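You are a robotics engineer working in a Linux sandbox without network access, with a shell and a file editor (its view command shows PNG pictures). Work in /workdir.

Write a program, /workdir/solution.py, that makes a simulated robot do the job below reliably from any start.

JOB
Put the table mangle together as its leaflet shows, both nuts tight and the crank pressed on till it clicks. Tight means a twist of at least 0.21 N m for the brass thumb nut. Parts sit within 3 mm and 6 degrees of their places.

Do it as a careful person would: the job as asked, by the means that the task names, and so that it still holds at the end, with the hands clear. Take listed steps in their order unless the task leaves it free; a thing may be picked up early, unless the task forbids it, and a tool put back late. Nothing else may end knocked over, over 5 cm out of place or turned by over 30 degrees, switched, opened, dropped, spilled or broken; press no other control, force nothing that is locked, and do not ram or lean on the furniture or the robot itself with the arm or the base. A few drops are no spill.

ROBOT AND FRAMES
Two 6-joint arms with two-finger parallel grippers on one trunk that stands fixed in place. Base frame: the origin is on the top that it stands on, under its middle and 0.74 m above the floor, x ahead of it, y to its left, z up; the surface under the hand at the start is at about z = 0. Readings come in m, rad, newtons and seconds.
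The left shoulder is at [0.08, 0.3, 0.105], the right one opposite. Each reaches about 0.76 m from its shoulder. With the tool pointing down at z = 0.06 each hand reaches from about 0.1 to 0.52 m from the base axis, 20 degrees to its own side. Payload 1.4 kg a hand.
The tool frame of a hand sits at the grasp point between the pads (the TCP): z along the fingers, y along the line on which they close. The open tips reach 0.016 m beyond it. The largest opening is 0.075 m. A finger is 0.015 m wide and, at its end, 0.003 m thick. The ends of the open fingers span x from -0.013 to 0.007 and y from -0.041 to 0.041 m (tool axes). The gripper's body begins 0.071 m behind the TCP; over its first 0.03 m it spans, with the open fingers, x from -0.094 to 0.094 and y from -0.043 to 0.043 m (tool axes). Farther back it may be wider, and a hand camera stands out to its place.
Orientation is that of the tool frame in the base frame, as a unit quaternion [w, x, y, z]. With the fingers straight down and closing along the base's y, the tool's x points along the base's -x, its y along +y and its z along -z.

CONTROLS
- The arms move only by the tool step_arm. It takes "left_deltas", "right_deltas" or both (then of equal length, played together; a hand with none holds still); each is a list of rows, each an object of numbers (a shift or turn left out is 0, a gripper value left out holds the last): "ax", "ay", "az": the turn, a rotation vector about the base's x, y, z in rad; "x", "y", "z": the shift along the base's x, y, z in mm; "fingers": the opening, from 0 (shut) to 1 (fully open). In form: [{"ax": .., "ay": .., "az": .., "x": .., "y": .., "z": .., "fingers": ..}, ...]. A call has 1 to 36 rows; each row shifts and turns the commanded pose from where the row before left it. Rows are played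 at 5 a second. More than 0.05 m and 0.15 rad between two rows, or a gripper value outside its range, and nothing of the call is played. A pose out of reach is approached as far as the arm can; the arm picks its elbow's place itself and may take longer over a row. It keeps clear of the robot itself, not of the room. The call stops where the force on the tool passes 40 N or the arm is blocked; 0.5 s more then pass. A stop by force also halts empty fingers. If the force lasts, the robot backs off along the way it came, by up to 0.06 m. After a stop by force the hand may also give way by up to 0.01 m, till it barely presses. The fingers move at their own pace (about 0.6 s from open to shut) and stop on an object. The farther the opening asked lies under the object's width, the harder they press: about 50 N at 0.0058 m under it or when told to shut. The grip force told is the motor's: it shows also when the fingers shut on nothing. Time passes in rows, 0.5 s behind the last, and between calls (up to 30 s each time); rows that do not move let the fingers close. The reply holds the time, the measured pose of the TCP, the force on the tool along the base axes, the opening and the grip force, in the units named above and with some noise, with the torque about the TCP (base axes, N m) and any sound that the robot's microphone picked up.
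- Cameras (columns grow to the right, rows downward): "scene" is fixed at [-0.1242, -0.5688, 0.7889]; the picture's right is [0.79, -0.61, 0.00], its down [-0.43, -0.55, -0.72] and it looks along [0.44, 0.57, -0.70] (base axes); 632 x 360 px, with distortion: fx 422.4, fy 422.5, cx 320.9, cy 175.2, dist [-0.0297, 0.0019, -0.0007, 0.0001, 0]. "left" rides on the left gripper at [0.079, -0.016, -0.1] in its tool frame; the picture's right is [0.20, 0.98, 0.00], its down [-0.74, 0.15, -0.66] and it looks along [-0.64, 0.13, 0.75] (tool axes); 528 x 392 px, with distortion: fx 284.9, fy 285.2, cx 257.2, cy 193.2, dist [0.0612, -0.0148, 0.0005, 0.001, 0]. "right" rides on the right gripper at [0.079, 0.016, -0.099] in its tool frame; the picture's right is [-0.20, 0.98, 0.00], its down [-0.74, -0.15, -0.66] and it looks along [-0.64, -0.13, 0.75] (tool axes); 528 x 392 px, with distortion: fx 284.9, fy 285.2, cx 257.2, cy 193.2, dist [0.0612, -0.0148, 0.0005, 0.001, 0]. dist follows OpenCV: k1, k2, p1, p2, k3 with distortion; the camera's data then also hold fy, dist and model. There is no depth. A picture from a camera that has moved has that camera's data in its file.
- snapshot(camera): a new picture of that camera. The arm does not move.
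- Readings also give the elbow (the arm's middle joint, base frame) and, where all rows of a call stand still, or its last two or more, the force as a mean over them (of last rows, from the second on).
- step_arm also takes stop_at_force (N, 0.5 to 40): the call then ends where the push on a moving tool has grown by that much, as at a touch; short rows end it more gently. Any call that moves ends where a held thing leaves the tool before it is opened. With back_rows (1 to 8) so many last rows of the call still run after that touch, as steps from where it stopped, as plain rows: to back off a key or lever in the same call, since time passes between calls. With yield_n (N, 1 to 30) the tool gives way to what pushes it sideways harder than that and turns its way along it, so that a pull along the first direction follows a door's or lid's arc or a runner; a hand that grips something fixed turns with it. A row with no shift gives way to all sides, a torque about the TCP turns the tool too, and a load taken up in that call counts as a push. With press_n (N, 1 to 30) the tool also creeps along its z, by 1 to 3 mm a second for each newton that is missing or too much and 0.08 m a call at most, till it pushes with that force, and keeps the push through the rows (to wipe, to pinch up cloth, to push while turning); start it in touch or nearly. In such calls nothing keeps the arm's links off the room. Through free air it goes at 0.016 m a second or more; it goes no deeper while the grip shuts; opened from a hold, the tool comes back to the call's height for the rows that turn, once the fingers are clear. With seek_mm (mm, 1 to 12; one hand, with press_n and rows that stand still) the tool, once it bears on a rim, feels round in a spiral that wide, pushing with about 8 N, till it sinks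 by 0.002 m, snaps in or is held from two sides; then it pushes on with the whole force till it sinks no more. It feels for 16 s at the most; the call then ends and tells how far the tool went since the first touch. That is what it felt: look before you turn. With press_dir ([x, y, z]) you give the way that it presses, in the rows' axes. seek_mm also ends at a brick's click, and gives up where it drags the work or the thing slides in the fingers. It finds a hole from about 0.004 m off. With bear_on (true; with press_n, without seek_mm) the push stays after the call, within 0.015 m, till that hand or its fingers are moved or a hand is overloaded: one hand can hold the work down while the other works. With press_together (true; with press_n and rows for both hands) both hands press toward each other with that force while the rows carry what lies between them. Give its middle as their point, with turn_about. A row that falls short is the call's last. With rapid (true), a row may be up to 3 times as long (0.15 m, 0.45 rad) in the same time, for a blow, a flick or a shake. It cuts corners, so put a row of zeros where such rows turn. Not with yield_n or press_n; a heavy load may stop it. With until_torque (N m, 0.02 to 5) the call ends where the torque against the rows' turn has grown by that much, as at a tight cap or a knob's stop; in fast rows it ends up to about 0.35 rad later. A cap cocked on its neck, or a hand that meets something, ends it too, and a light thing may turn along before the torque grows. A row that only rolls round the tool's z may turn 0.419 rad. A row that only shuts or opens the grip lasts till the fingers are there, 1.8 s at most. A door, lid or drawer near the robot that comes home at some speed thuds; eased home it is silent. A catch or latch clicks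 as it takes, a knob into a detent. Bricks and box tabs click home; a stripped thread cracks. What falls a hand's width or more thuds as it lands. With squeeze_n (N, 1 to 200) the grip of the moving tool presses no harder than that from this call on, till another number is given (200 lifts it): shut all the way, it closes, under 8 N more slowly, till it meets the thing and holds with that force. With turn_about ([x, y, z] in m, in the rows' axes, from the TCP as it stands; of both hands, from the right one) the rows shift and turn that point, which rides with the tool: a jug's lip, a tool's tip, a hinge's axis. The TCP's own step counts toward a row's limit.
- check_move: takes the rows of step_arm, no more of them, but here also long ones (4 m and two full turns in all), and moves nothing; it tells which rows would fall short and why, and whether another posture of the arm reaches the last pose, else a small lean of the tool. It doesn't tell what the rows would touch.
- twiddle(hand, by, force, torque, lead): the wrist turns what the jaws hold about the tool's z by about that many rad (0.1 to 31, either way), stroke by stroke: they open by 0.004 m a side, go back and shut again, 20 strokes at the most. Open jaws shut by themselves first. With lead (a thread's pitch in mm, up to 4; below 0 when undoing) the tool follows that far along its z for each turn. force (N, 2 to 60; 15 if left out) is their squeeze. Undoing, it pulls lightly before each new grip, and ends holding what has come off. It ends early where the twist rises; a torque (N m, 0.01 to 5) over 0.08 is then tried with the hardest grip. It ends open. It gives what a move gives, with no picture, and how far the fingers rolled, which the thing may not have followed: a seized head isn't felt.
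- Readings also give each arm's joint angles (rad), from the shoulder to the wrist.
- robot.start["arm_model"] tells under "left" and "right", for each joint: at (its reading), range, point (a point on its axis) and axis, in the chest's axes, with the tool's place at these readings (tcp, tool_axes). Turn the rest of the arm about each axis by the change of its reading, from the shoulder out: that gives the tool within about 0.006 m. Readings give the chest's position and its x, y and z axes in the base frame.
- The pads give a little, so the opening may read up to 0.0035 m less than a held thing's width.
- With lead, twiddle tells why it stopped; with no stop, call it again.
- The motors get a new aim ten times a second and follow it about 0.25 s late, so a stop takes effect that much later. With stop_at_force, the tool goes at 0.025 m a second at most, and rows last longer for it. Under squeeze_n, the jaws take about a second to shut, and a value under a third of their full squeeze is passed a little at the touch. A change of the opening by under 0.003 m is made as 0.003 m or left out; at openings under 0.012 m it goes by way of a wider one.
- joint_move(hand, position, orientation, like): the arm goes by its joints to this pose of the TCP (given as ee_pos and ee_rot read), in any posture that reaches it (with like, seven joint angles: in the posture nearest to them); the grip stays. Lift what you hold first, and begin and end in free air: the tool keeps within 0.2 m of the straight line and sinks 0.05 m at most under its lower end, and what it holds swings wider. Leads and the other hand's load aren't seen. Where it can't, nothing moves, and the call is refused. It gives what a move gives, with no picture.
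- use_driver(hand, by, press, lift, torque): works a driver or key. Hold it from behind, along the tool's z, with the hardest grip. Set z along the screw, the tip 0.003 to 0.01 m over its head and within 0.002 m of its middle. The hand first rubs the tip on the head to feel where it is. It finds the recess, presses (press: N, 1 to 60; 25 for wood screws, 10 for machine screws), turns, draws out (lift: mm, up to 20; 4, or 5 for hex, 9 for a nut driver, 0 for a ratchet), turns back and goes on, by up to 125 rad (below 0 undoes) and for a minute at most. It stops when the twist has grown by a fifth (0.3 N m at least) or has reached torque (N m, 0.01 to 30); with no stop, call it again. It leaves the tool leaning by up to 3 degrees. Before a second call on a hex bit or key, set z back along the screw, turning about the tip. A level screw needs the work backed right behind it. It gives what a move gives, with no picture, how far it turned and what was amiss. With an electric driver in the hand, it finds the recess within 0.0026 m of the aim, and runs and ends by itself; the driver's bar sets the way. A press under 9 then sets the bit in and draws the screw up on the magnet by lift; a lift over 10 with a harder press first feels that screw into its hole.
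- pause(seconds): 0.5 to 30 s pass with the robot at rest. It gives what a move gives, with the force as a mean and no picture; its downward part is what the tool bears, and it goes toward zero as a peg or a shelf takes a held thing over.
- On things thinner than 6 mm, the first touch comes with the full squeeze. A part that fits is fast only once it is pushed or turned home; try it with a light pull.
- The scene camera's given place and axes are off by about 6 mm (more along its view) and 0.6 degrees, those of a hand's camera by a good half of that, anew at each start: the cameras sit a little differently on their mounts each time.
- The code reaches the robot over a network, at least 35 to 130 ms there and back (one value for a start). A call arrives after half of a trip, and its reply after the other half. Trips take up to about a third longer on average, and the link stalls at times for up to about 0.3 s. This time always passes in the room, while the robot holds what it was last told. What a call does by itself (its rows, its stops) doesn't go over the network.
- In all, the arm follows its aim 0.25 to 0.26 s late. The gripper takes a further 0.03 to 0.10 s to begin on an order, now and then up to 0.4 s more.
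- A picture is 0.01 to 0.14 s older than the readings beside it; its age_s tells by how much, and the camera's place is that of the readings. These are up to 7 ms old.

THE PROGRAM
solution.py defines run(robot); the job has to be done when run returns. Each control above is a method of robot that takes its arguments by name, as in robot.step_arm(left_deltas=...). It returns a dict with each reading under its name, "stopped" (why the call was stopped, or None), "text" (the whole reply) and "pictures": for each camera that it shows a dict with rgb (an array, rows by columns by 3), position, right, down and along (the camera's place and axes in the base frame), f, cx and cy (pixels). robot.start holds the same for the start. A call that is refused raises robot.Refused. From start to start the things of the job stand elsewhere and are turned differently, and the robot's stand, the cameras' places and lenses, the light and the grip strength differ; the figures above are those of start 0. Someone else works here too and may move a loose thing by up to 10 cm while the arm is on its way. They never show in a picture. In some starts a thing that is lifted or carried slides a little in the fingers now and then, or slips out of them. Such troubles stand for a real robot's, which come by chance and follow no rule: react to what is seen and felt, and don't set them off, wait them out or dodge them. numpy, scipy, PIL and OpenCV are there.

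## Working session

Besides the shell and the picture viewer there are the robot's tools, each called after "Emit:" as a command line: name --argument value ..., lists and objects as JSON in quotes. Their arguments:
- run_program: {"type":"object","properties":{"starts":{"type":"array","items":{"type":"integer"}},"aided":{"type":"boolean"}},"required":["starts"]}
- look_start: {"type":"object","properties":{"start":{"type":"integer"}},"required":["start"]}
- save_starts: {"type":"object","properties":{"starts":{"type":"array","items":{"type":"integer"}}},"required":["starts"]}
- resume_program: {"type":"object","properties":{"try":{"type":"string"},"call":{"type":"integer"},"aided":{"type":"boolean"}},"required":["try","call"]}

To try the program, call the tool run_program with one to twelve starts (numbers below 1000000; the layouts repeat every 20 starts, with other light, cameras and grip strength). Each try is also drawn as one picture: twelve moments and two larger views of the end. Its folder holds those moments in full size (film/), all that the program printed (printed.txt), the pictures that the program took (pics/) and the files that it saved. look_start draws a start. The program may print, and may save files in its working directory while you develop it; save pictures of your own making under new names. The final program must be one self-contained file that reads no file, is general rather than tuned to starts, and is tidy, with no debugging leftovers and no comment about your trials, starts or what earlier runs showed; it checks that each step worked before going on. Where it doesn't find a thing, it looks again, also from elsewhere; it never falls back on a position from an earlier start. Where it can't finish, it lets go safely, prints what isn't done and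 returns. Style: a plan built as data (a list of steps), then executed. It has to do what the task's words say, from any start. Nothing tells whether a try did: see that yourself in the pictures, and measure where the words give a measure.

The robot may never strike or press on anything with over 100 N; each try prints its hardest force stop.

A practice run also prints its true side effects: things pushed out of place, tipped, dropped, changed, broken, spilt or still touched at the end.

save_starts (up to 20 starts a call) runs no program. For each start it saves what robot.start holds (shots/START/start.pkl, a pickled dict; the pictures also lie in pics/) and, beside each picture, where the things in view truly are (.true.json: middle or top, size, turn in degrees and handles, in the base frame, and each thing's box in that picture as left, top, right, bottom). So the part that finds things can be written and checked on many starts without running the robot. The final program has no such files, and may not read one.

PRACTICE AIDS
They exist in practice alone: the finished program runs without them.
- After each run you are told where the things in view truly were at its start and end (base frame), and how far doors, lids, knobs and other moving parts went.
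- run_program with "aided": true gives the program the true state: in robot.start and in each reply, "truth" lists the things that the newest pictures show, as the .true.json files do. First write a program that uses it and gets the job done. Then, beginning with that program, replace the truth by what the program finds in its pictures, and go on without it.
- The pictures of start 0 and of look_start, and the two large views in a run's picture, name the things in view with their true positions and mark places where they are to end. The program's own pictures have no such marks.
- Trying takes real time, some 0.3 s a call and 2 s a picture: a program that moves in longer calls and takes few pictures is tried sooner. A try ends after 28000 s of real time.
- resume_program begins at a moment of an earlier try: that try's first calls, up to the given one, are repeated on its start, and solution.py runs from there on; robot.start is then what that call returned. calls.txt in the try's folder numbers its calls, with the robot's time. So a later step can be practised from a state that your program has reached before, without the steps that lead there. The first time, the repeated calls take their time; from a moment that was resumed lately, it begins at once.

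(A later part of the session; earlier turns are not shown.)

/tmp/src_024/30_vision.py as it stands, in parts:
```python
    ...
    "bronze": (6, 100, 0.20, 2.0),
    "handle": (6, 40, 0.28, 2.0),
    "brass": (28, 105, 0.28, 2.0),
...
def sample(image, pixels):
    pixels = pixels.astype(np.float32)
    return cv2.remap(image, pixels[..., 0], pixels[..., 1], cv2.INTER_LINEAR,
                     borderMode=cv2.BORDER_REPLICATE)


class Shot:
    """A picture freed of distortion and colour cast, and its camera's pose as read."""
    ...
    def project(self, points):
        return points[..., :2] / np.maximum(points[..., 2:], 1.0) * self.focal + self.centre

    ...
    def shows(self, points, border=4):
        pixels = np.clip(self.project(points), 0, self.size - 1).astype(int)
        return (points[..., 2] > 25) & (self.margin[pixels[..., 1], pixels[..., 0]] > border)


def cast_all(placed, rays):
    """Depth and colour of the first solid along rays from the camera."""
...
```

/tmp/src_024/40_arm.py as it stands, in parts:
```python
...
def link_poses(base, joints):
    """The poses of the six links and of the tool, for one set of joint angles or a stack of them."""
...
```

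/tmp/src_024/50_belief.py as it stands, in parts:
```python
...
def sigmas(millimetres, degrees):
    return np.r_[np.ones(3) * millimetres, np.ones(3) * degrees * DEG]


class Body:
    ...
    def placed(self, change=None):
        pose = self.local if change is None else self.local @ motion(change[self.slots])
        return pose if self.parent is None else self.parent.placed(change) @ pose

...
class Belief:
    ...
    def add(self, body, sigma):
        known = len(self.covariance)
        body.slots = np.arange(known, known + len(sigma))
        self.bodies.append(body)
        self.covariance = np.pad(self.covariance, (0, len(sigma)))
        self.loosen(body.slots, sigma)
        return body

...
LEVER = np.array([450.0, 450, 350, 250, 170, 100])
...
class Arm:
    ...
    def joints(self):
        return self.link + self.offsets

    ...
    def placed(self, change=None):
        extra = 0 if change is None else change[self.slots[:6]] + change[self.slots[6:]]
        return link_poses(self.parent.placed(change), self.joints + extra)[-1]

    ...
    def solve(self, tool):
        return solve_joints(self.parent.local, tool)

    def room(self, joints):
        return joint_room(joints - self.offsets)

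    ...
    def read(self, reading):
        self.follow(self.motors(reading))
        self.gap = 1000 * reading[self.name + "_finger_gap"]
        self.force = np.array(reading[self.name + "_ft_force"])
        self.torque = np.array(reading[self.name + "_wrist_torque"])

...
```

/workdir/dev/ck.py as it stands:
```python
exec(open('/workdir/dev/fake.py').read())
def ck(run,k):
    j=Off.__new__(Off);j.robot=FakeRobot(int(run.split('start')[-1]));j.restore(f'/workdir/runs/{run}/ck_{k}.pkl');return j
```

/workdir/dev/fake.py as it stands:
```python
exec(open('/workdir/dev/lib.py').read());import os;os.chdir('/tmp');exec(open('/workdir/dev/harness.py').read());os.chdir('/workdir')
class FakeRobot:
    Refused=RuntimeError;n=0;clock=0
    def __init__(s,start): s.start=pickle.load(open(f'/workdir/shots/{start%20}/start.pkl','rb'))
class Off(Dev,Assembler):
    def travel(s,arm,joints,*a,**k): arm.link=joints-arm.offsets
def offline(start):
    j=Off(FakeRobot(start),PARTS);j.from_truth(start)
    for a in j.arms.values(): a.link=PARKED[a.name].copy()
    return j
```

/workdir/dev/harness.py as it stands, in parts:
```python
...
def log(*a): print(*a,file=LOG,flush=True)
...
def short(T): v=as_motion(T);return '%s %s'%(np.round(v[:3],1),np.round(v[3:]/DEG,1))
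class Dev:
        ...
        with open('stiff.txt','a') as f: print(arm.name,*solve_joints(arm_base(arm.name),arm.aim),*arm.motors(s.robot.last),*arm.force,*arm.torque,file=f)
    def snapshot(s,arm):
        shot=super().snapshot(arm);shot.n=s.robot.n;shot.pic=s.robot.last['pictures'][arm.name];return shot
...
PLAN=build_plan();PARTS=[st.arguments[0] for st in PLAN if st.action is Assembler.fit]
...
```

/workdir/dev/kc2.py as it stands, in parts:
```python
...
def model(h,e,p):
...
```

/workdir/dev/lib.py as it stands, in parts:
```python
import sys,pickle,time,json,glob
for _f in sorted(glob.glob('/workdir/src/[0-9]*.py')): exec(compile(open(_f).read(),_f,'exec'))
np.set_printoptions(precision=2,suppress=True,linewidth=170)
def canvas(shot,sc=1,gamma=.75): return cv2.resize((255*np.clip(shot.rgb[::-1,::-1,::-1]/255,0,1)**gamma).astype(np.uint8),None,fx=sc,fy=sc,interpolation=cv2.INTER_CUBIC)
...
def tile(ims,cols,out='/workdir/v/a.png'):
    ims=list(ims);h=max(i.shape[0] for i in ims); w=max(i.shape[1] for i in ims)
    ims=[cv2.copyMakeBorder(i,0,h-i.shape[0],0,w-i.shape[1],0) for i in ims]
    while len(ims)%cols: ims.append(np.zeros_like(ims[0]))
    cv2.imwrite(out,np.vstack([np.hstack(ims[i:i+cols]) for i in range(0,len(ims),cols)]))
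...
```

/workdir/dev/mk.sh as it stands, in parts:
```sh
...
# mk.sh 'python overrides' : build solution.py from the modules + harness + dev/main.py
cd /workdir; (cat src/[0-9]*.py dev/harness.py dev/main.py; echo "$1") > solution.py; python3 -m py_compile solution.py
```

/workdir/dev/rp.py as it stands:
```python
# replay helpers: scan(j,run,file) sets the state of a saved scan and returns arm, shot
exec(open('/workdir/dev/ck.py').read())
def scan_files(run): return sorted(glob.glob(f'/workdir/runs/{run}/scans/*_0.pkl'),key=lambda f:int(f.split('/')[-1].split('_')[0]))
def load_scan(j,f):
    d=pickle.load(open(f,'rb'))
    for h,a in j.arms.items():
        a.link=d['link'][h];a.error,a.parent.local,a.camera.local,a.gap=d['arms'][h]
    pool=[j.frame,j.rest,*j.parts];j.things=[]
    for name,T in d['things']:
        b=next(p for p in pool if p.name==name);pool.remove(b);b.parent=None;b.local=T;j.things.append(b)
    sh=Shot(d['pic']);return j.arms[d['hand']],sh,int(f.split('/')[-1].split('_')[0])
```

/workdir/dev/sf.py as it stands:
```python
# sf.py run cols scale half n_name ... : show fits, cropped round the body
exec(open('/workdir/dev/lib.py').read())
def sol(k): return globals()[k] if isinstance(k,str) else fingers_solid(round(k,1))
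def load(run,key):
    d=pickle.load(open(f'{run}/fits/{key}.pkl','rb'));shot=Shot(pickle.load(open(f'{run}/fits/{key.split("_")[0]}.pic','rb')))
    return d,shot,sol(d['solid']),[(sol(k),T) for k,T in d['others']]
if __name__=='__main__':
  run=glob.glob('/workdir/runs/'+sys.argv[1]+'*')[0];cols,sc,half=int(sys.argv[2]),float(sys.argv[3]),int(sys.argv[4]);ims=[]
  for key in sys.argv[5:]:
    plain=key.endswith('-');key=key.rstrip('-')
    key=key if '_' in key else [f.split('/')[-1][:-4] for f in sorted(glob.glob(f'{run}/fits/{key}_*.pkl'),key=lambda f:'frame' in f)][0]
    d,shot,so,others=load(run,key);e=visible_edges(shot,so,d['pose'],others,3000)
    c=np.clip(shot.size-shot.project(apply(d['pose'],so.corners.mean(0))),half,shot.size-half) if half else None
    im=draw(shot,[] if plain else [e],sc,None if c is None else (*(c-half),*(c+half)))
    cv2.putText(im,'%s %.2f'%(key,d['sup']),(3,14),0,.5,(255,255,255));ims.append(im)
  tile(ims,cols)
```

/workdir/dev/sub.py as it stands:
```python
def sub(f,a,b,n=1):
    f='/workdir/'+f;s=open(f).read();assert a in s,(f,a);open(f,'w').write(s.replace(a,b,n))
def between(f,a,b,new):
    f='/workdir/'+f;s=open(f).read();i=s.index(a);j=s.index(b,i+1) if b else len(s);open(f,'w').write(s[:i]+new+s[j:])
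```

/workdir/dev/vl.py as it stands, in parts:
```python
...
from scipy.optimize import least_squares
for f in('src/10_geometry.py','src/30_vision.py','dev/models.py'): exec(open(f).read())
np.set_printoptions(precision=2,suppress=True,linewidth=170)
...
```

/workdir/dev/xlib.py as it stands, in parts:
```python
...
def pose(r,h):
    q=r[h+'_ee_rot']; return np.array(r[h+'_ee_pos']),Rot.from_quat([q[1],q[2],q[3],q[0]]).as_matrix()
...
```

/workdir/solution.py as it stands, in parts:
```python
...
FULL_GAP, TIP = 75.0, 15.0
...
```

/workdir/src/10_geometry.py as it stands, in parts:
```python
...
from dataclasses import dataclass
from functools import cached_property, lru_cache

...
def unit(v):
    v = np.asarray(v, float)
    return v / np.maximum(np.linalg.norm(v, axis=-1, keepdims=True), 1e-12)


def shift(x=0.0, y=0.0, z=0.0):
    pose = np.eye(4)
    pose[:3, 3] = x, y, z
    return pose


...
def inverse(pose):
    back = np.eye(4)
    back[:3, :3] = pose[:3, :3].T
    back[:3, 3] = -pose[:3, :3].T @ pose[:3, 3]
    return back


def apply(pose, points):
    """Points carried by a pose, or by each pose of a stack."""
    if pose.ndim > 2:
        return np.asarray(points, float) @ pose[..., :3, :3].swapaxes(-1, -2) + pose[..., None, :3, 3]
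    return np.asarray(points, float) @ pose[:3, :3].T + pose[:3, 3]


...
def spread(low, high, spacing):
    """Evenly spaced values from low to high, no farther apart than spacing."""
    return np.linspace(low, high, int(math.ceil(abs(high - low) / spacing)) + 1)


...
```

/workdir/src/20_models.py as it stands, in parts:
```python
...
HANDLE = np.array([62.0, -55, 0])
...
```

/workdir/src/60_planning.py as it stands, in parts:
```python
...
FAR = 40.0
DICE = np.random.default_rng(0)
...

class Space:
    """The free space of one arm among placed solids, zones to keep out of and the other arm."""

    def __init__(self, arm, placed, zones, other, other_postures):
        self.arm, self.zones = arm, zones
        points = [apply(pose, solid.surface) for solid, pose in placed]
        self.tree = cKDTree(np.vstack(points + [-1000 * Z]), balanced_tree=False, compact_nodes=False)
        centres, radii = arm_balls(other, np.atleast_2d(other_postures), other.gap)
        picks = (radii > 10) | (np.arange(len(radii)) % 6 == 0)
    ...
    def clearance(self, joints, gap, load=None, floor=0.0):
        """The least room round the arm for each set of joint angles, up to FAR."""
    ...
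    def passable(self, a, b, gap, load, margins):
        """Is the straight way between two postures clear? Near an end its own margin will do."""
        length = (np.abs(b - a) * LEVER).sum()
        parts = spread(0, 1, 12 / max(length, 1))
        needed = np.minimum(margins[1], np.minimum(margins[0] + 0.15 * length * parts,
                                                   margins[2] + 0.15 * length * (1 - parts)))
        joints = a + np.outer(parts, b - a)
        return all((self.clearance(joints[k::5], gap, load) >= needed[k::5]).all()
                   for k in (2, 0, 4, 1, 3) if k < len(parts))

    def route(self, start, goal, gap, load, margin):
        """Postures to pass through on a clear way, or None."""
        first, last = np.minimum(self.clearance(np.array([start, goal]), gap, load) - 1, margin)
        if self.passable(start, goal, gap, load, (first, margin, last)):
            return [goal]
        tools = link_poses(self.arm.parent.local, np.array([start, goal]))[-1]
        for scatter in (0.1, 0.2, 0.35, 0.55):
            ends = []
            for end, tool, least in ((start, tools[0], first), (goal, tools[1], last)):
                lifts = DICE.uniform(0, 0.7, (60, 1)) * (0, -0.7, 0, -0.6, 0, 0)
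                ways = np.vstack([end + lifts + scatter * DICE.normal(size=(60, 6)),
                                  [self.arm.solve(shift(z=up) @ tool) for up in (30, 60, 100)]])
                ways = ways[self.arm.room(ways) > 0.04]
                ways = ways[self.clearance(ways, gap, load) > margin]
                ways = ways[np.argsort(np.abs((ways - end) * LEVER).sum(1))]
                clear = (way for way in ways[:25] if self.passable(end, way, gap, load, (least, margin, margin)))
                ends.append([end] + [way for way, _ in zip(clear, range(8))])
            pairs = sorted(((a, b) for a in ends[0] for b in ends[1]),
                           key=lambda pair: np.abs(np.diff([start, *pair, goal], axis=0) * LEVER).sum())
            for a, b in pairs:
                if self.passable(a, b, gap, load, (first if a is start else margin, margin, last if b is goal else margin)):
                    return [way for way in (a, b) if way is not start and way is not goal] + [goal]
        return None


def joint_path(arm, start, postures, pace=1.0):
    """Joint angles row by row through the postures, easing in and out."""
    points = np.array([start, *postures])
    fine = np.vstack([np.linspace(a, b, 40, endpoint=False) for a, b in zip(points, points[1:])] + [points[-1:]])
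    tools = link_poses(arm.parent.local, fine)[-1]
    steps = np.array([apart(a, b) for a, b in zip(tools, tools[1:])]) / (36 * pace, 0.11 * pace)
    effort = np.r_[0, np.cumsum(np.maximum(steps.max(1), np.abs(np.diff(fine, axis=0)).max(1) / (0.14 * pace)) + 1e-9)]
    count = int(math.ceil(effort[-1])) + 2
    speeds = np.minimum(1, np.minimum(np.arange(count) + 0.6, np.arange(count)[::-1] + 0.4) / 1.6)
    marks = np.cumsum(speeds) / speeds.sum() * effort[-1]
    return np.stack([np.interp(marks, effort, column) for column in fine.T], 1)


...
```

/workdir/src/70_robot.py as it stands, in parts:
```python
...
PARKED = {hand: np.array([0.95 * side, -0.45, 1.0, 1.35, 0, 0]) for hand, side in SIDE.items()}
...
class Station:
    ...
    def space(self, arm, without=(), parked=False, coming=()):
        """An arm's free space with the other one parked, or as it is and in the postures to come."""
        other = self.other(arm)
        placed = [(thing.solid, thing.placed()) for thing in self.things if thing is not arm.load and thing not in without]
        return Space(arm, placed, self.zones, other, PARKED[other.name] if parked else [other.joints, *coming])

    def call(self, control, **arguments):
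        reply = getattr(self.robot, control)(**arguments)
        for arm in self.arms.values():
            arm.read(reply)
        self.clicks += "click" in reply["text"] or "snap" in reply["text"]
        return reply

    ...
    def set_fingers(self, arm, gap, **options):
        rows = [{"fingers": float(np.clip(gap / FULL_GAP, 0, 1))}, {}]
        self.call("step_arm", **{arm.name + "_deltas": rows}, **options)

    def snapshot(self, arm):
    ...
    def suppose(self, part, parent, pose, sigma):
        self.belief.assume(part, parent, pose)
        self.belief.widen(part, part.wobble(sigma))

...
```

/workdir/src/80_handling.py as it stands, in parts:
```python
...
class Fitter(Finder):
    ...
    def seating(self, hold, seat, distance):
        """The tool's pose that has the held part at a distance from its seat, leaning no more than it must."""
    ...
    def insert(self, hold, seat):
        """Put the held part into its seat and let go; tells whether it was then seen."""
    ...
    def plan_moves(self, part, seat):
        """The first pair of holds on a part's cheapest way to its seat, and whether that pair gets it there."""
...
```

```bash
cd /workdir; export OMP_NUM_THREADS=1; cat > /tmp/t5.py <<'E'
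exec(open('/workdir/dev/ck.py').read())
for run,k in (('024_start8',17),('024_start8',18),('024_start6',18),('024_start5',17),('024_start2',12)):
    j=ck(run,k);kind,seat=PLAN[k].arguments
    part=min((p for p in j.parts if p.kind is kind and p.seat is None),key=lambda p:np.linalg.norm(p.middle-apply(j.frame.placed(),seat.pose[:3,3])))
    pick,place,final=j.plan_moves(part,seat);arm=pick.arm
    for a in j.arms.values(): a.link=PARKED[a.name]-a.offsets
    arm.link=pick.joints[-1]-arm.offsets;arm.gap=pick.grasp.width;j.suppose(part,arm,inverse(pick.grasp.tool),sigmas(1,1));arm.load,arm.grasp=part,pick.grasp
    goal=arm.solve(j.seating(place,seat,seat.hover)) if final else place.joints[-1];sp=j.space(arm)
    t=time.time();r=[[sp.route(arm.joints,goal,arm.gap,arm.burden,m) is not None for _ in range(4)] for m in (16,8)]
    print(run,k,final,sp.clearance(np.array([arm.joints,goal]),arm.gap,arm.burden),np.sum(r,1),'%.1fs'%((time.time()-t)/8),arm.joints,goal)
E
python3 /tmp/t5.py
```

```text
024_start8 17 True [32.45  3.29] [0 0] 2.7s [ 0.19 -0.    2.04  1.11 -0.    0.26] [-0.71  0.26  1.54  1.35  0.01  0.81]
024_start8 18 True [23.01  2.09] [4 4] 8.1s [-1.02  0.38  1.63  1.38  0.07 -0.22] [-0.26  0.51  1.26  1.29  0.25 -1.9 ]
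024_start6 18 False [40.   20.37] [4 4] 2.7s [0.3  0.38 1.61 1.17 0.   0.32] [-0.6   0.03  2.    1.11  0.01 -1.78]
024_start5 17 True [35.51  3.28] [2 2] 2.2s [ 0.05 -0.02  2.04  1.04  0.01  0.09] [-0.65  0.41  1.33  1.35  0.07  0.9 ]
024_start2 12 True [40.    6.48] [4 4] 0.4s [ 0.55 -0.45  2.54  0.43  0.28  0.37] [-0.52  0.61  0.77  1.39  0.61  0.94]
```

```bash
cd /workdir; export OMP_NUM_THREADS=1; cat > /tmp/e.py <<'E'
exec(open('/workdir/dev/sub.py').read())
sub('src/60_planning.py','''                ways = np.vstack([end + lifts + scatter * DICE.normal(size=(60, 6)),
                                  [self.arm.solve(shift(z=up) @ tool) for up in (30, 60, 100)]])
''','''                steps = [30 * Z, 60 * Z, 100 * Z, *DICE.normal(50 * Z, 25 + 100 * scatter, (30, 3))]
                ways = np.vstack([end + lifts + scatter * DICE.normal(size=(60, 6)),
                                  self.arm.solve(np.array([shift(*step) @ tool for step in steps]))])
''')
sub('src/60_planning.py','''                ways = ways[np.argsort(np.abs((ways - end) * LEVER).sum(1))]
''','''                ways = ways[np.argsort(np.abs((ways - end) * LEVER).sum(1) * DICE.uniform(1, 1 + 8 * scatter, len(ways)))]
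''')
E
python3 /tmp/e.py; python3 /tmp/t5.py
```

```text
024_start8 17 True [32.45  3.29] [0 1] 4.2s [ 0.19 -0.    2.04  1.11 -0.    0.26] [-0.71  0.26  1.54  1.35  0.01  0.81]
024_start8 18 True [23.01  2.09] [4 4] 7.9s [-1.02  0.38  1.63  1.38  0.07 -0.22] [-0.26  0.51  1.26  1.29  0.25 -1.9 ]
024_start6 18 False [40.   20.37] [4 4] 2.2s [0.3  0.38 1.61 1.17 0.   0.32] [-0.6   0.03  2.    1.11  0.01 -1.78]
024_start5 17 True [35.51  3.28] [2 4] 2.8s [ 0.05 -0.02  2.04  1.04  0.01  0.09] [-0.65  0.41  1.33  1.35  0.07  0.9 ]
024_start2 12 True [40.    6.48] [4 4] 0.4s [ 0.55 -0.45  2.54  0.43  0.28  0.37] [-0.52  0.61  0.77  1.39  0.61  0.94]
```

```bash
cd /workdir; export OMP_NUM_THREADS=1; cat > /tmp/t6.py <<'E'
exec(open('/tmp/t5.py').read().replace("(('024_start8',17),('024_start8',18),('024_start6',18),('024_start5',17),('024_start2',12))","(('024_start8',17),)").split("    t=time.time()")[0])
T=link_poses(arm.parent.local,goal)[-1];print(short(T),short(j.frame.placed()))
for d in ((0,0,1),(-1,0,0),(-1,0,1),(1,0,1),(0,1,1),(-1,1,1)):
    q=arm.solve(np.array([shift(*s*unit(np.array(d,float)))@T for s in (0,5,10,20,30,50,80,120,160)]))
    print(d,sp.clearance(q,arm.gap,arm.burden),sp.clearance(q,arm.gap),arm.room(q)[[0,4,6,8]])
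print(sp.clearance(np.linspace(arm.joints,goal,20),arm.gap,arm.burden))
E
python3 /tmp/t6.py; grep -n "^LEVER" src/*.py
```

```text
[320.9 121.3 120.5] [123.8 130.7   0. ] [392.1 125.2  -0. ] [ 0.  -0.   3.1]
src/50_belief.py:96:LEVER = np.array([450.0, 450, 350, 250, 170, 100])Traceback (most recent call last):
  File "/tmp/t6.py", line 5, in <module>
    print(d,sp.clearance(q,arm.gap,arm.burden),sp.clearance(q,arm.gap),arm.room(q)[[0,4,6,8]])
            ~~~~~~~~~~~~^^^^^^^^^^^^^^^^^^^^^^
  File "/workdir/src/60_planning.py", line 60, in clearance
    near = self.tree.query(centres[:, group], distance_upper_bound=FAR + radii[group].max())[0]
           ~~~~~~~~~~~~~~~^^^^^^^^^^^^^^^^^^^^^^^^^^^^^^^^^^^^^^^^^^^^^^^^^^^^^^^^^^^^^^^^^^
  File "scipy/spatial/_ckdtree.pyx", line 794, in scipy.spatial._ckdtree.cKDTree.query
ValueError: 'x' must be finite, check for nan or inf values
```

```bash
cd /workdir; export OMP_NUM_THREADS=1; sed -i 's/    print(d,sp.clearance/    q=np.nan_to_num(q);print(d,sp.clearance/' /tmp/t6.py; python3 /tmp/t6.py
```

```text
[320.9 121.3 120.5] [123.8 130.7   0. ] [392.1 125.2  -0. ] [ 0.  -0.   3.1]
(0, 0, 1) [  3.29   3.12   3.     4.97   9.99   2.53   5.52  30.52 -69.13] [ 12.64  14.85  16.38  20.26  24.38  30.15  38.14  40.   -69.13] [ 0.23  0.11 -0.11 -0.48]
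(-1, 0, 0) [ 3.29  8.16 11.17 11.07 12.63 24.43 40.   40.   40.  ] [12.64 16.92 21.39 30.67 40.   40.   40.   40.   40.  ] [0.23 0.25 0.26 0.26]
(-1, 0, 1) [ 3.29  6.54 10.1  13.68 18.9  31.86 40.   40.   37.77] [12.64 17.56 22.2  31.04 40.   40.   40.   40.   37.77] [ 0.23  0.16  0.03 -0.2 ]
(1, 0, 1) [  3.29  -0.47  -0.34  -1.03  -0.65  -2.4   -1.95 -69.13 -69.13] [ 12.64  11.1    8.74   5.23   2.61  -2.4   -1.95 -69.13 -69.13] [ 0.23  0.13 -0.09 -0.48]
(0, 1, 1) [ 3.29  2.93  2.71 -1.11 -1.3  -1.23 -1.74 -1.02 21.32] [12.64 14.39 15.01 17.59 19.51 24.74 28.18 34.84 40.  ] [ 0.23  0.16  0.03 -0.21]
(-1, 1, 1) [ 3.29  5.81  4.53  5.4  10.89 21.78 39.45 40.   40.  ] [12.64 16.52 20.35 27.13 34.3  40.   40.   40.   40.  ] [ 0.23  0.18  0.08 -0.13]
[ 32.45  25.56  10.68  -4.41 -11.09 -12.2  -18.38 -19.48 -17.34 -13.68 -12.23 -12.   -11.61 -12.49 -11.27  -9.53  -8.31  -4.4   -1.25   3.29]
```

```bash
cd /workdir; export OMP_NUM_THREADS=1; cat > /tmp/e.py <<'E'
exec(open('/workdir/dev/sub.py').read())
between('src/60_planning.py','    def route(self','def joint_path','''    def neighbours(self, joints, toward, scatter):
        """Postures round one, mostly higher up and some on the way to another, the nearer ones first."""
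        tool = link_poses(self.arm.parent.local, joints)[-1]
        steps = [30 * Z, 60 * Z, 100 * Z, *DICE.normal(50 * Z, 25 + 100 * scatter, (20, 3))]
        drifts = DICE.uniform(0, 0.7, (40, 1)) * (0, -0.7, 0, -0.6, 0, 0) + DICE.uniform(0, scatter, (40, 6)) * (toward - joints)
        ways = np.vstack([joints + drifts + scatter * DICE.normal(size=(40, 6)),
                          self.arm.solve(np.array([shift(*step) @ tool for step in steps]))])
        ways = ways[self.arm.room(ways) > 0.04]
        return ways[np.argsort(length([ways, 0 * ways + joints]) * DICE.uniform(1, 1 + 12 * scatter, len(ways)))]

    def route(self, start, goal, gap, load, margin):
        """Postures to pass through on a clear way, or None. Chains of them grow from both ends till two meet."""
        first, last = np.minimum(self.clearance(np.array([start, goal]), gap, load) - 1, margin)

        def clear(a, b):
            ends = [first if end is start else last if end is goal else margin for end in (a, b)]
            return self.passable(a, b, gap, load, (ends[0], margin, ends[1]))

        forth, back, tried = [[start]], [[goal]], set()
        for scatter in (0.1, 0.15, 0.2, 0.3, 0.3, 0.4, 0.4, 0.5, 0.5):
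            pairs = {(i, k): a + b[::-1] for i, a in enumerate(forth) for k, b in enumerate(back) if (i, k) not in tried}
            for i, k in sorted(pairs, key=lambda pair: length(pairs[pair]) + 2 * length([forth[pair[0]][-1], back[pair[1]][-1]]))[:40]:
                tried.add((i, k))
                if clear(forth[i][-1], back[k][-1]):
                    chain = pairs[i, k]
                    for index in range(len(chain) - 2, 0, -1):
                        if clear(chain[index - 1], chain[index + 1]):
                            del chain[index]
                    return chain[1:]
            for chains, toward in ((forth, goal), (back, start)):
                for chain in [chains[k] for k in {0, *DICE.integers(len(chains) // 2, len(chains), 2)}]:
                    ways = self.neighbours(chain[-1], toward, scatter)
                    ways = ways[self.clearance(ways, gap, load) > margin + 2][:14]
                    chains += islice((chain + [way] for way in ways if clear(chain[-1], way)), 4)
        return None


''')
sub('src/60_planning.py','''        length = (np.abs(b - a) * LEVER).sum()
        parts = spread(0, 1, 12 / max(length, 1))
        needed = np.minimum(margins[1], np.minimum(margins[0] + 0.15 * length * parts,
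                                                   margins[2] + 0.15 * length * (1 - parts)))
''','''        span = max(length([a, b]), 1)
        parts = spread(0, 1, 12 / span)
        needed = np.minimum(margins[1], np.minimum(margins[0] + 0.15 * span * parts, margins[2] + 0.15 * span * (1 - parts)))
''')
sub('src/60_planning.py','''class Space:''','''def length(postures):
    """About how far the hand goes through a row of postures."""
    return (np.abs(np.diff(postures, axis=0)) @ LEVER).sum(0)


class Space:''')
sub('src/10_geometry.py','from functools','from itertools import islice\nfrom functools')
E
python3 /tmp/e.py; head -22 src/10_geometry.py; python3 /tmp/t5.py
```

```text
import math
from collections import namedtuple
from contextlib import suppress
from dataclasses import dataclass
from itertools import islice
from functools import cached_property, lru_cache

import cv2
import numpy as np
from scipy.spatial import ConvexHull, cKDTree
from scipy.spatial.distance import cdist
from scipy.spatial.transform import Rotation

# ----------------------------------------------------------------------------
# Poses (4 x 4 matrices; lengths in mm, angles in rad)
# ----------------------------------------------------------------------------

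DEG = math.pi / 180
X, Y, Z = np.eye(3)


def unit(v):
024_start8 17 True [32.45  3.29] [0 0] 9.4s [ 0.19 -0.    2.04  1.11 -0.    0.26] [-0.71  0.26  1.54  1.35  0.01  0.81]
024_start8 18 True [23.01  2.09] [4 4] 6.4s [-1.02  0.38  1.63  1.38  0.07 -0.22] [-0.26  0.51  1.26  1.29  0.25 -1.9 ]
024_start6 18 False [40.   20.37] [4 4] 1.4s [0.3  0.38 1.61 1.17 0.   0.32] [-0.6   0.03  2.    1.11  0.01 -1.78]
024_start5 17 True [35.51  3.28] [4 4] 2.6s [ 0.05 -0.02  2.04  1.04  0.01  0.09] [-0.65  0.41  1.33  1.35  0.07  0.9 ]
024_start2 12 True [40.    6.48] [4 4] 0.3s [ 0.55 -0.45  2.54  0.43  0.28  0.37] [-0.52  0.61  0.77  1.39  0.61  0.94]
```

```bash
cd /workdir; export OMP_NUM_THREADS=1; cat > /tmp/t6.py <<'E'
exec(open('/tmp/t5.py').read().replace("(('024_start8',17),('024_start8',18),('024_start6',18),('024_start5',17),('024_start2',12))","(('024_start8',17),)").split("    t=time.time()")[0])
T=link_poses(arm.parent.local,goal)[-1];ld=arm.burden;g=arm.gap
for t in j.things: print(t.name,short(t.placed())) if not getattr(t,'seat',None) else 0
for s in (10,20,30,50,70):
  q=arm.solve(shift(*s*unit(np.array([-1,0,1.])))@T);print(s,length([goal,q]),sp.passable(goal,q,g,ld,(2.3,8,8)),sp.clearance(np.linspace(goal,q,8),g,ld),sp.clearance(np.linspace(q,arm.joints,12),g,ld))
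ways=sp.neighbours(goal,arm.joints,.2);c=sp.clearance(ways,g,ld);print(len(ways),(c>10).sum(),[sp.passable(goal,w,g,ld,(2.3,8,8)) for w in ways[c>10][:14]])
E
python3 /tmp/t6.py
```

```text
frame [392.1 125.2  -0. ] [ 0.  -0.   3.1]
feed board [289.6 450.6   2.5] [ -0.    0.1 -93.9]
feed board [284.2 371.2  42.5] [  0.1   0.1 -94.1]
roller rest [217.3  58.5   0. ] [0.  0.  1.7]
crank [ 401.4 -203.6   12.8] [ 0.   0.  -2.6]
10 23.399840236289755 True [ 3.29  4.12  5.11  6.07  7.03  8.11  9.17 10.1 ] [ 10.1   -1.68  -9.5  -11.39 -12.08 -11.23 -12.48 -17.46 -12.12 -11.89  14.4   32.45]
20 47.33008205122657 True [ 3.29  5.11  7.02  9.15 10.83 11.55 12.52 13.68] [ 13.68  -1.62  -3.46  -9.23  -9.48 -12.2  -12.88 -15.31 -12.31 -11.91  14.02  32.45]
30 71.77822402634085 True [ 3.29  6.04  9.12 11.31 12.68 14.47 16.58 18.9 ] [ 18.9    2.4   -1.89  -6.77 -12.04 -11.31 -11.82 -13.01 -12.43 -12.11  13.63  32.45]
50 122.18359108860189 True [ 3.29  8.04 12.01 14.81 18.42 22.52 26.88 31.86] [ 31.86  18.45  -0.62  -0.82  -6.76 -10.85 -12.65 -11.75 -12.01 -11.26  12.88  32.45]
70 174.53980488149523 True [ 3.29  9.89 14.56 19.57 25.41 32.16 38.95 40.  ] [ 40.    22.73  12.09  -1.62  -1.06 -10.28 -11.36 -11.68 -12.9  -10.5   12.05  32.45]
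47 26 [True, False, False, True, False, True, False, False, False, False, False, False, False, False]
```

```bash
cd /workdir; export OMP_NUM_THREADS=1; cat > /tmp/e.py <<'E'
exec(open('/workdir/dev/sub.py').read())
between('src/60_planning.py','    def neighbours(self','def joint_path','''    def waypoints(self, start, goal, scatter):
        """Random postures round two ends and between them, mostly higher up."""
        parts = np.clip(DICE.uniform(-0.15, 1.15, (700, 1)), 0, 1)
        lifts = DICE.uniform(0, 0.7, parts.shape) * (0, -0.7, 0, -0.6, 0, 0)
        ways = [start + parts * (goal - start) + lifts + scatter * DICE.normal(size=(len(parts), 6)) * (0.5, 1, 1, 1, 1, 1)]
        for tool in link_poses(self.arm.parent.local, np.array([start, goal]))[-1]:
            steps = [30 * Z, 60 * Z, 100 * Z, *DICE.normal(40 * Z, 45, (50, 3))]
            ways.append(self.arm.solve(np.array([shift(*step) @ tool for step in steps])))
        ways = np.vstack(ways)
        return ways[self.arm.room(ways) > 0.04]

    def route(self, start, goal, gap, load, margin):
        """Postures to pass through on a clear way, or None."""
        first, last = np.minimum(self.clearance(np.array([start, goal]), gap, load) - 1, margin)
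        if self.passable(start, goal, gap, load, (first, margin, last)):
            return [goal]
        ways = self.waypoints(start, goal, DICE.uniform(0.2, 0.4))
        rooms = np.concatenate([self.clearance(batch, gap, load) for batch in np.array_split(ways, 8)])
        ways, rooms = np.vstack([start, goal, ways[rooms > margin + 2]]), np.r_[FAR, FAR, rooms[rooms > margin + 2]]

        @lru_cache(maxsize=None)
        def clear(a, b):
            return self.passable(ways[a], ways[b], gap, load, (first if a == 0 else margin, margin, last if b == 1 else margin))

        costs = cdist(ways * LEVER, ways * LEVER, "cityblock") ** 1.6 * (1 + 20 / rooms + 20 / rooms[:, None])
        for _ in range(150):
            before, chain = dijkstra(costs, indices=0, return_predecessors=True)[1], [1]
            while chain[0] > 0:
                chain.insert(0, before[chain[0]])
            if chain[0] < 0:
                break
            blocked = [(a, b) for a, b in zip(chain, chain[1:]) if not clear(a, b)]
            if not blocked:
                for index in range(len(chain) - 2, 0, -1):
                    if clear(chain[index - 1], chain[index + 1]):
                        del chain[index]
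                return list(ways[chain[1:]])
            for a, b in blocked:
                costs[a] *= np.where(np.abs(ways - ways[b]) @ LEVER < 150, 1.5, 1)
                costs[a, b] = 0
        return None


''')
sub('src/60_planning.py','''def length(postures):
    """About how far the hand goes through a row of postures."""
    return (np.abs(np.diff(postures, axis=0)) @ LEVER).sum(0)


''','')
sub('src/60_planning.py','max(length([a, b]), 1)','max(np.abs(b - a) @ LEVER, 1)')
sub('src/10_geometry.py','from itertools import islice\n','')
sub('src/10_geometry.py','from scipy.spatial import','from scipy.sparse.csgraph import dijkstra\nfrom scipy.spatial import')
E
python3 /tmp/e.py; sed -i 's/r=\[\[sp.route(arm.joints,goal,arm.gap,arm.burden,m) is not None for _ in range(4)\] for m in (16,8)\]/r=[[sp.route(arm.joints,goal,arm.gap,arm.burden,m) for _ in range(4)] for m in (16,8)];r=[[0 if x is None else len(joint_path(arm,arm.joints,x,.6)) for x in y] for y in r]/; s/np.sum(r,1)/r/; s/,arm.joints,goal)$/)/' /tmp/t5.py; python3 /tmp/t5.py
```

```text
024_start8 17 True [32.45  3.29] [[32, 46, 33, 33], [40, 37, 39, 42]] 2.1s
024_start8 18 True [23.01  2.09] [[56, 57, 54, 59], [53, 55, 53, 55]] 1.4s
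024_start6 18 False [40.   20.37] [[30, 28, 30, 29], [29, 29, 29, 30]] 1.8s
024_start5 17 True [35.51  3.28] [[32, 37, 33, 29], [36, 31, 28, 32]] 0.9s
024_start2 12 True [40.    6.48] [[37, 33, 40, 34], [35, 35, 41, 32]] 0.5s
```

```bash
cd /workdir; export OMP_NUM_THREADS=1
sed -n 2100,2111p runs/024_start0/log.txt | cut -c1-150; awk '/#1090 fit/,/#1111/' runs/024_start0/log.txt | grep "match\|tried\|SIGHT" | cut -c1-120 | head -24; python3 - <<'E'
exec(open('/workdir/dev/lib.py').read())
R='/workdir/runs/024_start0/'
tile([canvas(Shot(pickle.load(open(R+'fits/1087.pic','rb'))),.8)]+[canvas(Shot(pickle.load(open(R+f'scans/{n}_0.pkl','rb'))['pic']),.8) for n in (1095,1107)],3)
E
```

```text
  PLAN 0.9 R [] w22 pick 20/0.49 seat 25/0.44
      play #1081 r 17 off [-1.   1.3  0.5] dq [ 0.37  0.19 -0.38  0.46  0.09  0.2 ] push [-1 -1  1 -1 -1  1] c [-0.15  0.19 -0.33  0.38 -0.2  -0.14] w
    #1083 r frame sup 0.42 n 74 fit [-1.   0.3 -0.6] [-0.   0.1  0.1] d 249
    #1083 r crank sup 0.54 n 182 fit [ 0.5 -0.2 -0.1] [ 0.2  0.3 -0.2] d 184
      play #1084 r 3 off [0.2 0.9 2.4] dq [ 0.24 -0.12 -0.53  0.69  0.18  0.67] push [-1  1  1 -1 -1  1] c [-0.24  0.24 -0.23  0.25 -0.24 -0.17] w [0.
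    #1085 r frame sup 0.45 n 71 fit [-0.8  0.3 -0.5] [-0.  0.  0.] d 237
    #1085 r crank sup 0.54 n 183 fit [ 0.5 -0.1 -0.3] [ 0.2  0.4 -0.2] d 170
      play #1086 r 3 off [-0.6 -0.3  1.4] dq [ 0.08 -0.3  -0.11  0.5   0.17  0.38] push [-1  1  1 -1 -1 -1] c [-0.25  0.32 -0.21  0.14 -0.28 -0.31] w 
    #1087 r frame sup 0.44 n 59 fit [-0.6 -0.1 -0.4] [ 0.  0. -0.] d 224
    #1087 r crank sup 0.57 n 181 fit [ 0.3 -0.2 -0.2] [ 0.1  0.4 -0.2] d 152
      play #1088 r 1 off [-0.4 -0.1  0.9] dq [ 0.1  -0.33  0.07  0.14  0.18  0.32] push [-1  1  1 -1 -1 -1] c [-0.27  0.38 -0.22  0.11 -0.34 -0.37] w 
TROUBLE #1090 fit the crank: the fingers did not close on the crank as they should 
       match crank 0 [199.4 -66.8  16.9] [ 0.  0. 19.] full 0.68 contrast 0.62
       match crank 1 [ 211.5 -102.1   17. ] [178.7  21.4   0. ] full 0.57 contrast 0.52
       tried crank [198.  -68.1  16.9] [ 0.   0.  22.6] sup 0.37 bonus 0.37
       tried crank [ 213.6 -104.2   17. ] [176.5  35.5   0. ] sup 0.19 bonus 0.26
       tried crank [198.1 -68.3  16.5] [-0.  -0.  22.7] sup 0.37 bonus 0.43
   SIGHT #1095 right 0.4s []
       match crank 0 [200.8 -66.8  16.9] [ 0.   0.  18.3] full 0.66 contrast 0.61
       match crank 1 [ 211.3 -104.    17. ] [178.6  22.8   0. ] full 0.58 contrast 0.51
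       tried crank [198.9 -68.6  16.9] [ 0.   0.  22.4] sup 0.40 bonus 0.36
       tried crank [ 214.1 -104.7   17. ] [176.6  34.9   0. ] sup 0.20 bonus 0.25
   SIGHT #1097 right 0.3s []
   SIGHT #1099 right 0.0s []
   SIGHT #1101 right 0.0s []
       match crank 0 [195.8 -66.4  16.9] [ 0.   0.  20.6] full 0.60 contrast 0.52
       match crank 1 [251.7 -44.9  17. ] [  34.6 -176.6   -0. ] full 0.56 contrast 0.49
       tried crank [201.8 -69.6  16.9] [ 0.   0.  22.4] sup 0.39 bonus 0.32
       tried crank [256.1 -48.   17. ] [  32.9 -177.    -0. ] sup 0.15 bonus 0.25
   SIGHT #1103 right 0.3s []
       match crank 0 [198.8 -60.4  16.9] [ 0.  0. 21.] full 0.59 contrast 0.54
       match crank 1 [191.9 -89.4  17. ] [179.9  -4.7  -0. ] full 0.54 contrast 0.45
       tried crank [201.5 -69.1  16.9] [ 0.   0.  22.1] sup 0.54 bonus 0.33
       tried crank [204.1 -92.8  17. ] [179.9   6.8   0. ] sup 0.15 bonus 0.23
   SIGHT #1105 right 0.3s [('crank', '0.77', (201, -69, 16))]
       match crank 0 [200.8 -67.8  16.9] [ 0.   0.  17.9] full 0.69 contrast 0.58
```

View /workdir/v/a.png

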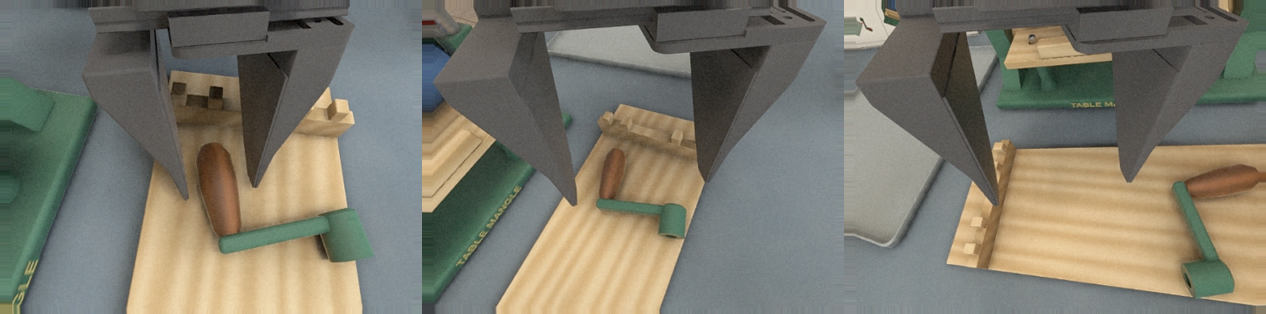

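```bash
cd /workdir; export OMP_NUM_THREADS=1; sed -n 1088,1092p runs/024_start0/calls.txt; cat > /tmp/t7.py <<'E'
__name__='x';exec(open('/workdir/dev/sf.py').read())
for run in sorted(glob.glob('/workdir/runs/02[34]*')):
    out=[]
    for name,pts in (('crank',[HANDLE+(a,b,0) for a in(-5,0,5) for b in (-8,0,8)]),('board',[(x,y,8) for x in(-15,0) for y in (-50,0,50,90)])):
        hs=[]
        for f in glob.glob(run+f'/fits/*{name}.pkl')[:30]:
            d,shot,so,others=load(run,f.split('/')[-1][:-4])
            if d['sup']<.5: continue
            p=apply(d['pose'],np.array(pts,float));ok=shot.shows(p)&(cast_all(others,unit(p))[0]>np.linalg.norm(p,axis=1))
            if ok.any(): hs.append(sample(shot.hsv,shot.project(p[ok])[None])[0])
        if hs: hs=np.vstack(hs);out.append('%s h %s s %s v %s'%(name,*[np.percentile(hs[:,k],[10,50,90]).round(2 if k==1 else 0) for k in range(3)]))
    if len(out)==2: print(run[-11:],*out)
E
python3 /tmp/t7.py
```

```text
1088 1839.1 s step_arm
1089 1840.2 s step_arm
1090 1841.4 s step_arm
1091 1842.4 s step_arm
1092 1844.2 s step_arm
/023_start0 crank h [22. 22. 24.] s [0.54 0.57 0.58] v [ 91.  96. 113.] board h [35. 36. 37.] s [0.38 0.43 0.46] v [184. 198. 229.]
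023_start11 crank h [21. 22. 22.] s [0.54 0.55 0.57] v [145. 159. 186.] board h [34. 34. 34.] s [0.37 0.39 0.41] v [196. 228. 248.]
023_start16 crank h [21. 22. 23.] s [0.52 0.56 0.58] v [106. 135. 169.] board h [32. 34. 35.] s [0.36 0.43 0.47] v [ 77. 177. 227.]
/023_start2 crank h [22. 23. 23.] s [0.5  0.61 0.63] v [105. 128. 155.] board h [33. 35. 36.] s [0.34 0.42 0.48] v [ 79. 175. 237.]
/023_start4 crank h [22. 23. 23.] s [0.55 0.57 0.59] v [147. 168. 185.] board h [33. 34. 34.] s [0.4  0.43 0.47] v [162. 197. 202.]
/023_start5 crank h [22. 23. 23.] s [0.56 0.56 0.59] v [114. 126. 146.] board h [34. 34. 35.] s [0.34 0.39 0.43] v [191. 195. 203.]
/023_start6 crank h [23. 23. 24.] s [0.56 0.58 0.59] v [109. 114. 131.] board h [37. 40. 45.] s [0.22 0.29 0.36] v [222. 228. 234.]
/023_start8 crank h [22. 23. 24.] s [0.5  0.58 0.64] v [ 95. 134. 157.] board h [33. 34. 35.] s [0.36 0.42 0.5 ] v [114. 187. 239.]
/024_start0 crank h [21. 23. 25.] s [0.53 0.6  0.66] v [ 41.  87. 128.] board h [33. 35. 37.] s [0.33 0.41 0.46] v [ 87. 161. 211.]
024_start11 crank h [21. 22. 22.] s [0.52 0.54 0.56] v [109. 126. 143.] board h [34. 35. 36.] s [0.37 0.41 0.44] v [237. 244. 252.]
/024_start2 crank h [21. 23. 24.] s [0.46 0.58 0.65] v [ 70. 110. 146.] board h [33. 35. 37.] s [0.27 0.4  0.48] v [ 77. 166. 232.]
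/024_start4 crank h [21. 22. 23.] s [0.43 0.56 0.61] v [ 51.  94. 136.] board h [30. 33. 35.] s [0.36 0.42 0.47] v [ 96. 189. 258.]
/024_start5 crank h [21. 23. 24.] s [0.49 0.59 0.64] v [ 84. 113. 159.] board h [33. 35. 36.] s [0.36 0.43 0.48] v [105. 169. 225.]
/024_start6 crank h [22. 23. 24.] s [0.52 0.63 0.68] v [ 39.  86. 151.] board h [31. 35. 42.] s [0.25 0.4  0.48] v [ 88. 194. 239.]
/024_start8 crank h [22. 23. 24.] s [0.48 0.62 0.66] v [ 76. 126. 175.] board h [32. 34. 36.] s [0.37 0.45 0.51] v [ 75. 162. 223.]
```

```bash
cd /workdir; export OMP_NUM_THREADS=1; cat > /tmp/e.py <<'E'
exec(open('/workdir/dev/sub.py').read())
sub('src/30_vision.py','"handle": (6, 40, 0.28, 2.0)','"handle": (8, 29.5, 0.28, 2.0)')
sub('src/70_robot.py','''        rows = [{"fingers": float(np.clip(gap / FULL_GAP, 0, 1))}, {}]
        self.call("step_arm", **{arm.name + "_deltas": rows}, **options)
''','''        """Open or shut the fingers, and give them more time if they have neither got there nor met anything."""
        gap = float(np.clip(gap, 0, FULL_GAP))
        reply = self.call("step_arm", **{arm.name + "_deltas": [{"fingers": gap / FULL_GAP}, {}]}, **options)
        if abs(arm.gap - gap) > 3 and reply[arm.name + "_grip_force"] < 4:
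            self.call("pause", seconds=0.8)
''')
sub('dev/harness.py','''    def snapshot(s,arm):''','''    def set_fingers(s,arm,gap,**k):
        n=s.robot.n;super().set_fingers(arm,gap,**k);log('      fingers #%d'%s.robot.n,arm.name[0],'to %.0f: %.1f'%(gap,arm.gap),k,s.robot.last[arm.name+'_grip_force'],'LATE'*(s.robot.n>n+1))
    def snapshot(s,arm):''')
E
python3 /tmp/e.py
cat > dev/final.py <<'E'
# builds the self-contained solution.py: the modules without the development hooks
import glob,re,sys
s=''.join(open(f).read() for f in sorted(glob.glob('/workdir/src/[0-9]*.py')))
s=re.sub(r'(?m)^ *(for [^\n]*: )?self\.(note|noted|planned|save_rel|strayed|matched|tried)\(.*\n','',s)
out=sys.argv[1] if sys.argv[1:] else '/workdir/solution.py'
open(out,'w').write(s);compile(s,out,'exec');print(len(s.split('\n')),'lines')
E
python3 dev/final.py /tmp/final.py; python3 -m pyflakes /tmp/final.py 2>&1 | head; dev/mk.sh ''; cp solution.py dev/sol_025.py; python3 dev/feas.py 'range(1,2)' 2>&1 | tail -4 | cut -c1-200
```

```text
2661 lines
python3.13: No module named pyflakes
 1 nL    1.7s 0.8 R [] w28 pick 45/0.65 seat 45/0.19 att 0
 1 fF    2.8s 0.8 L [] w12 pick 15/0.68 seat 15/0.20 att 2
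 1 fB    1.3s 2.0 R [] w12 pick 40/0.16 seat 40/0.18 att 4
 1 crank 1.7s 2.0 RR [(103, -174, 10)] w22 pick 15/0.56 seat 25/0.42 att 0
```

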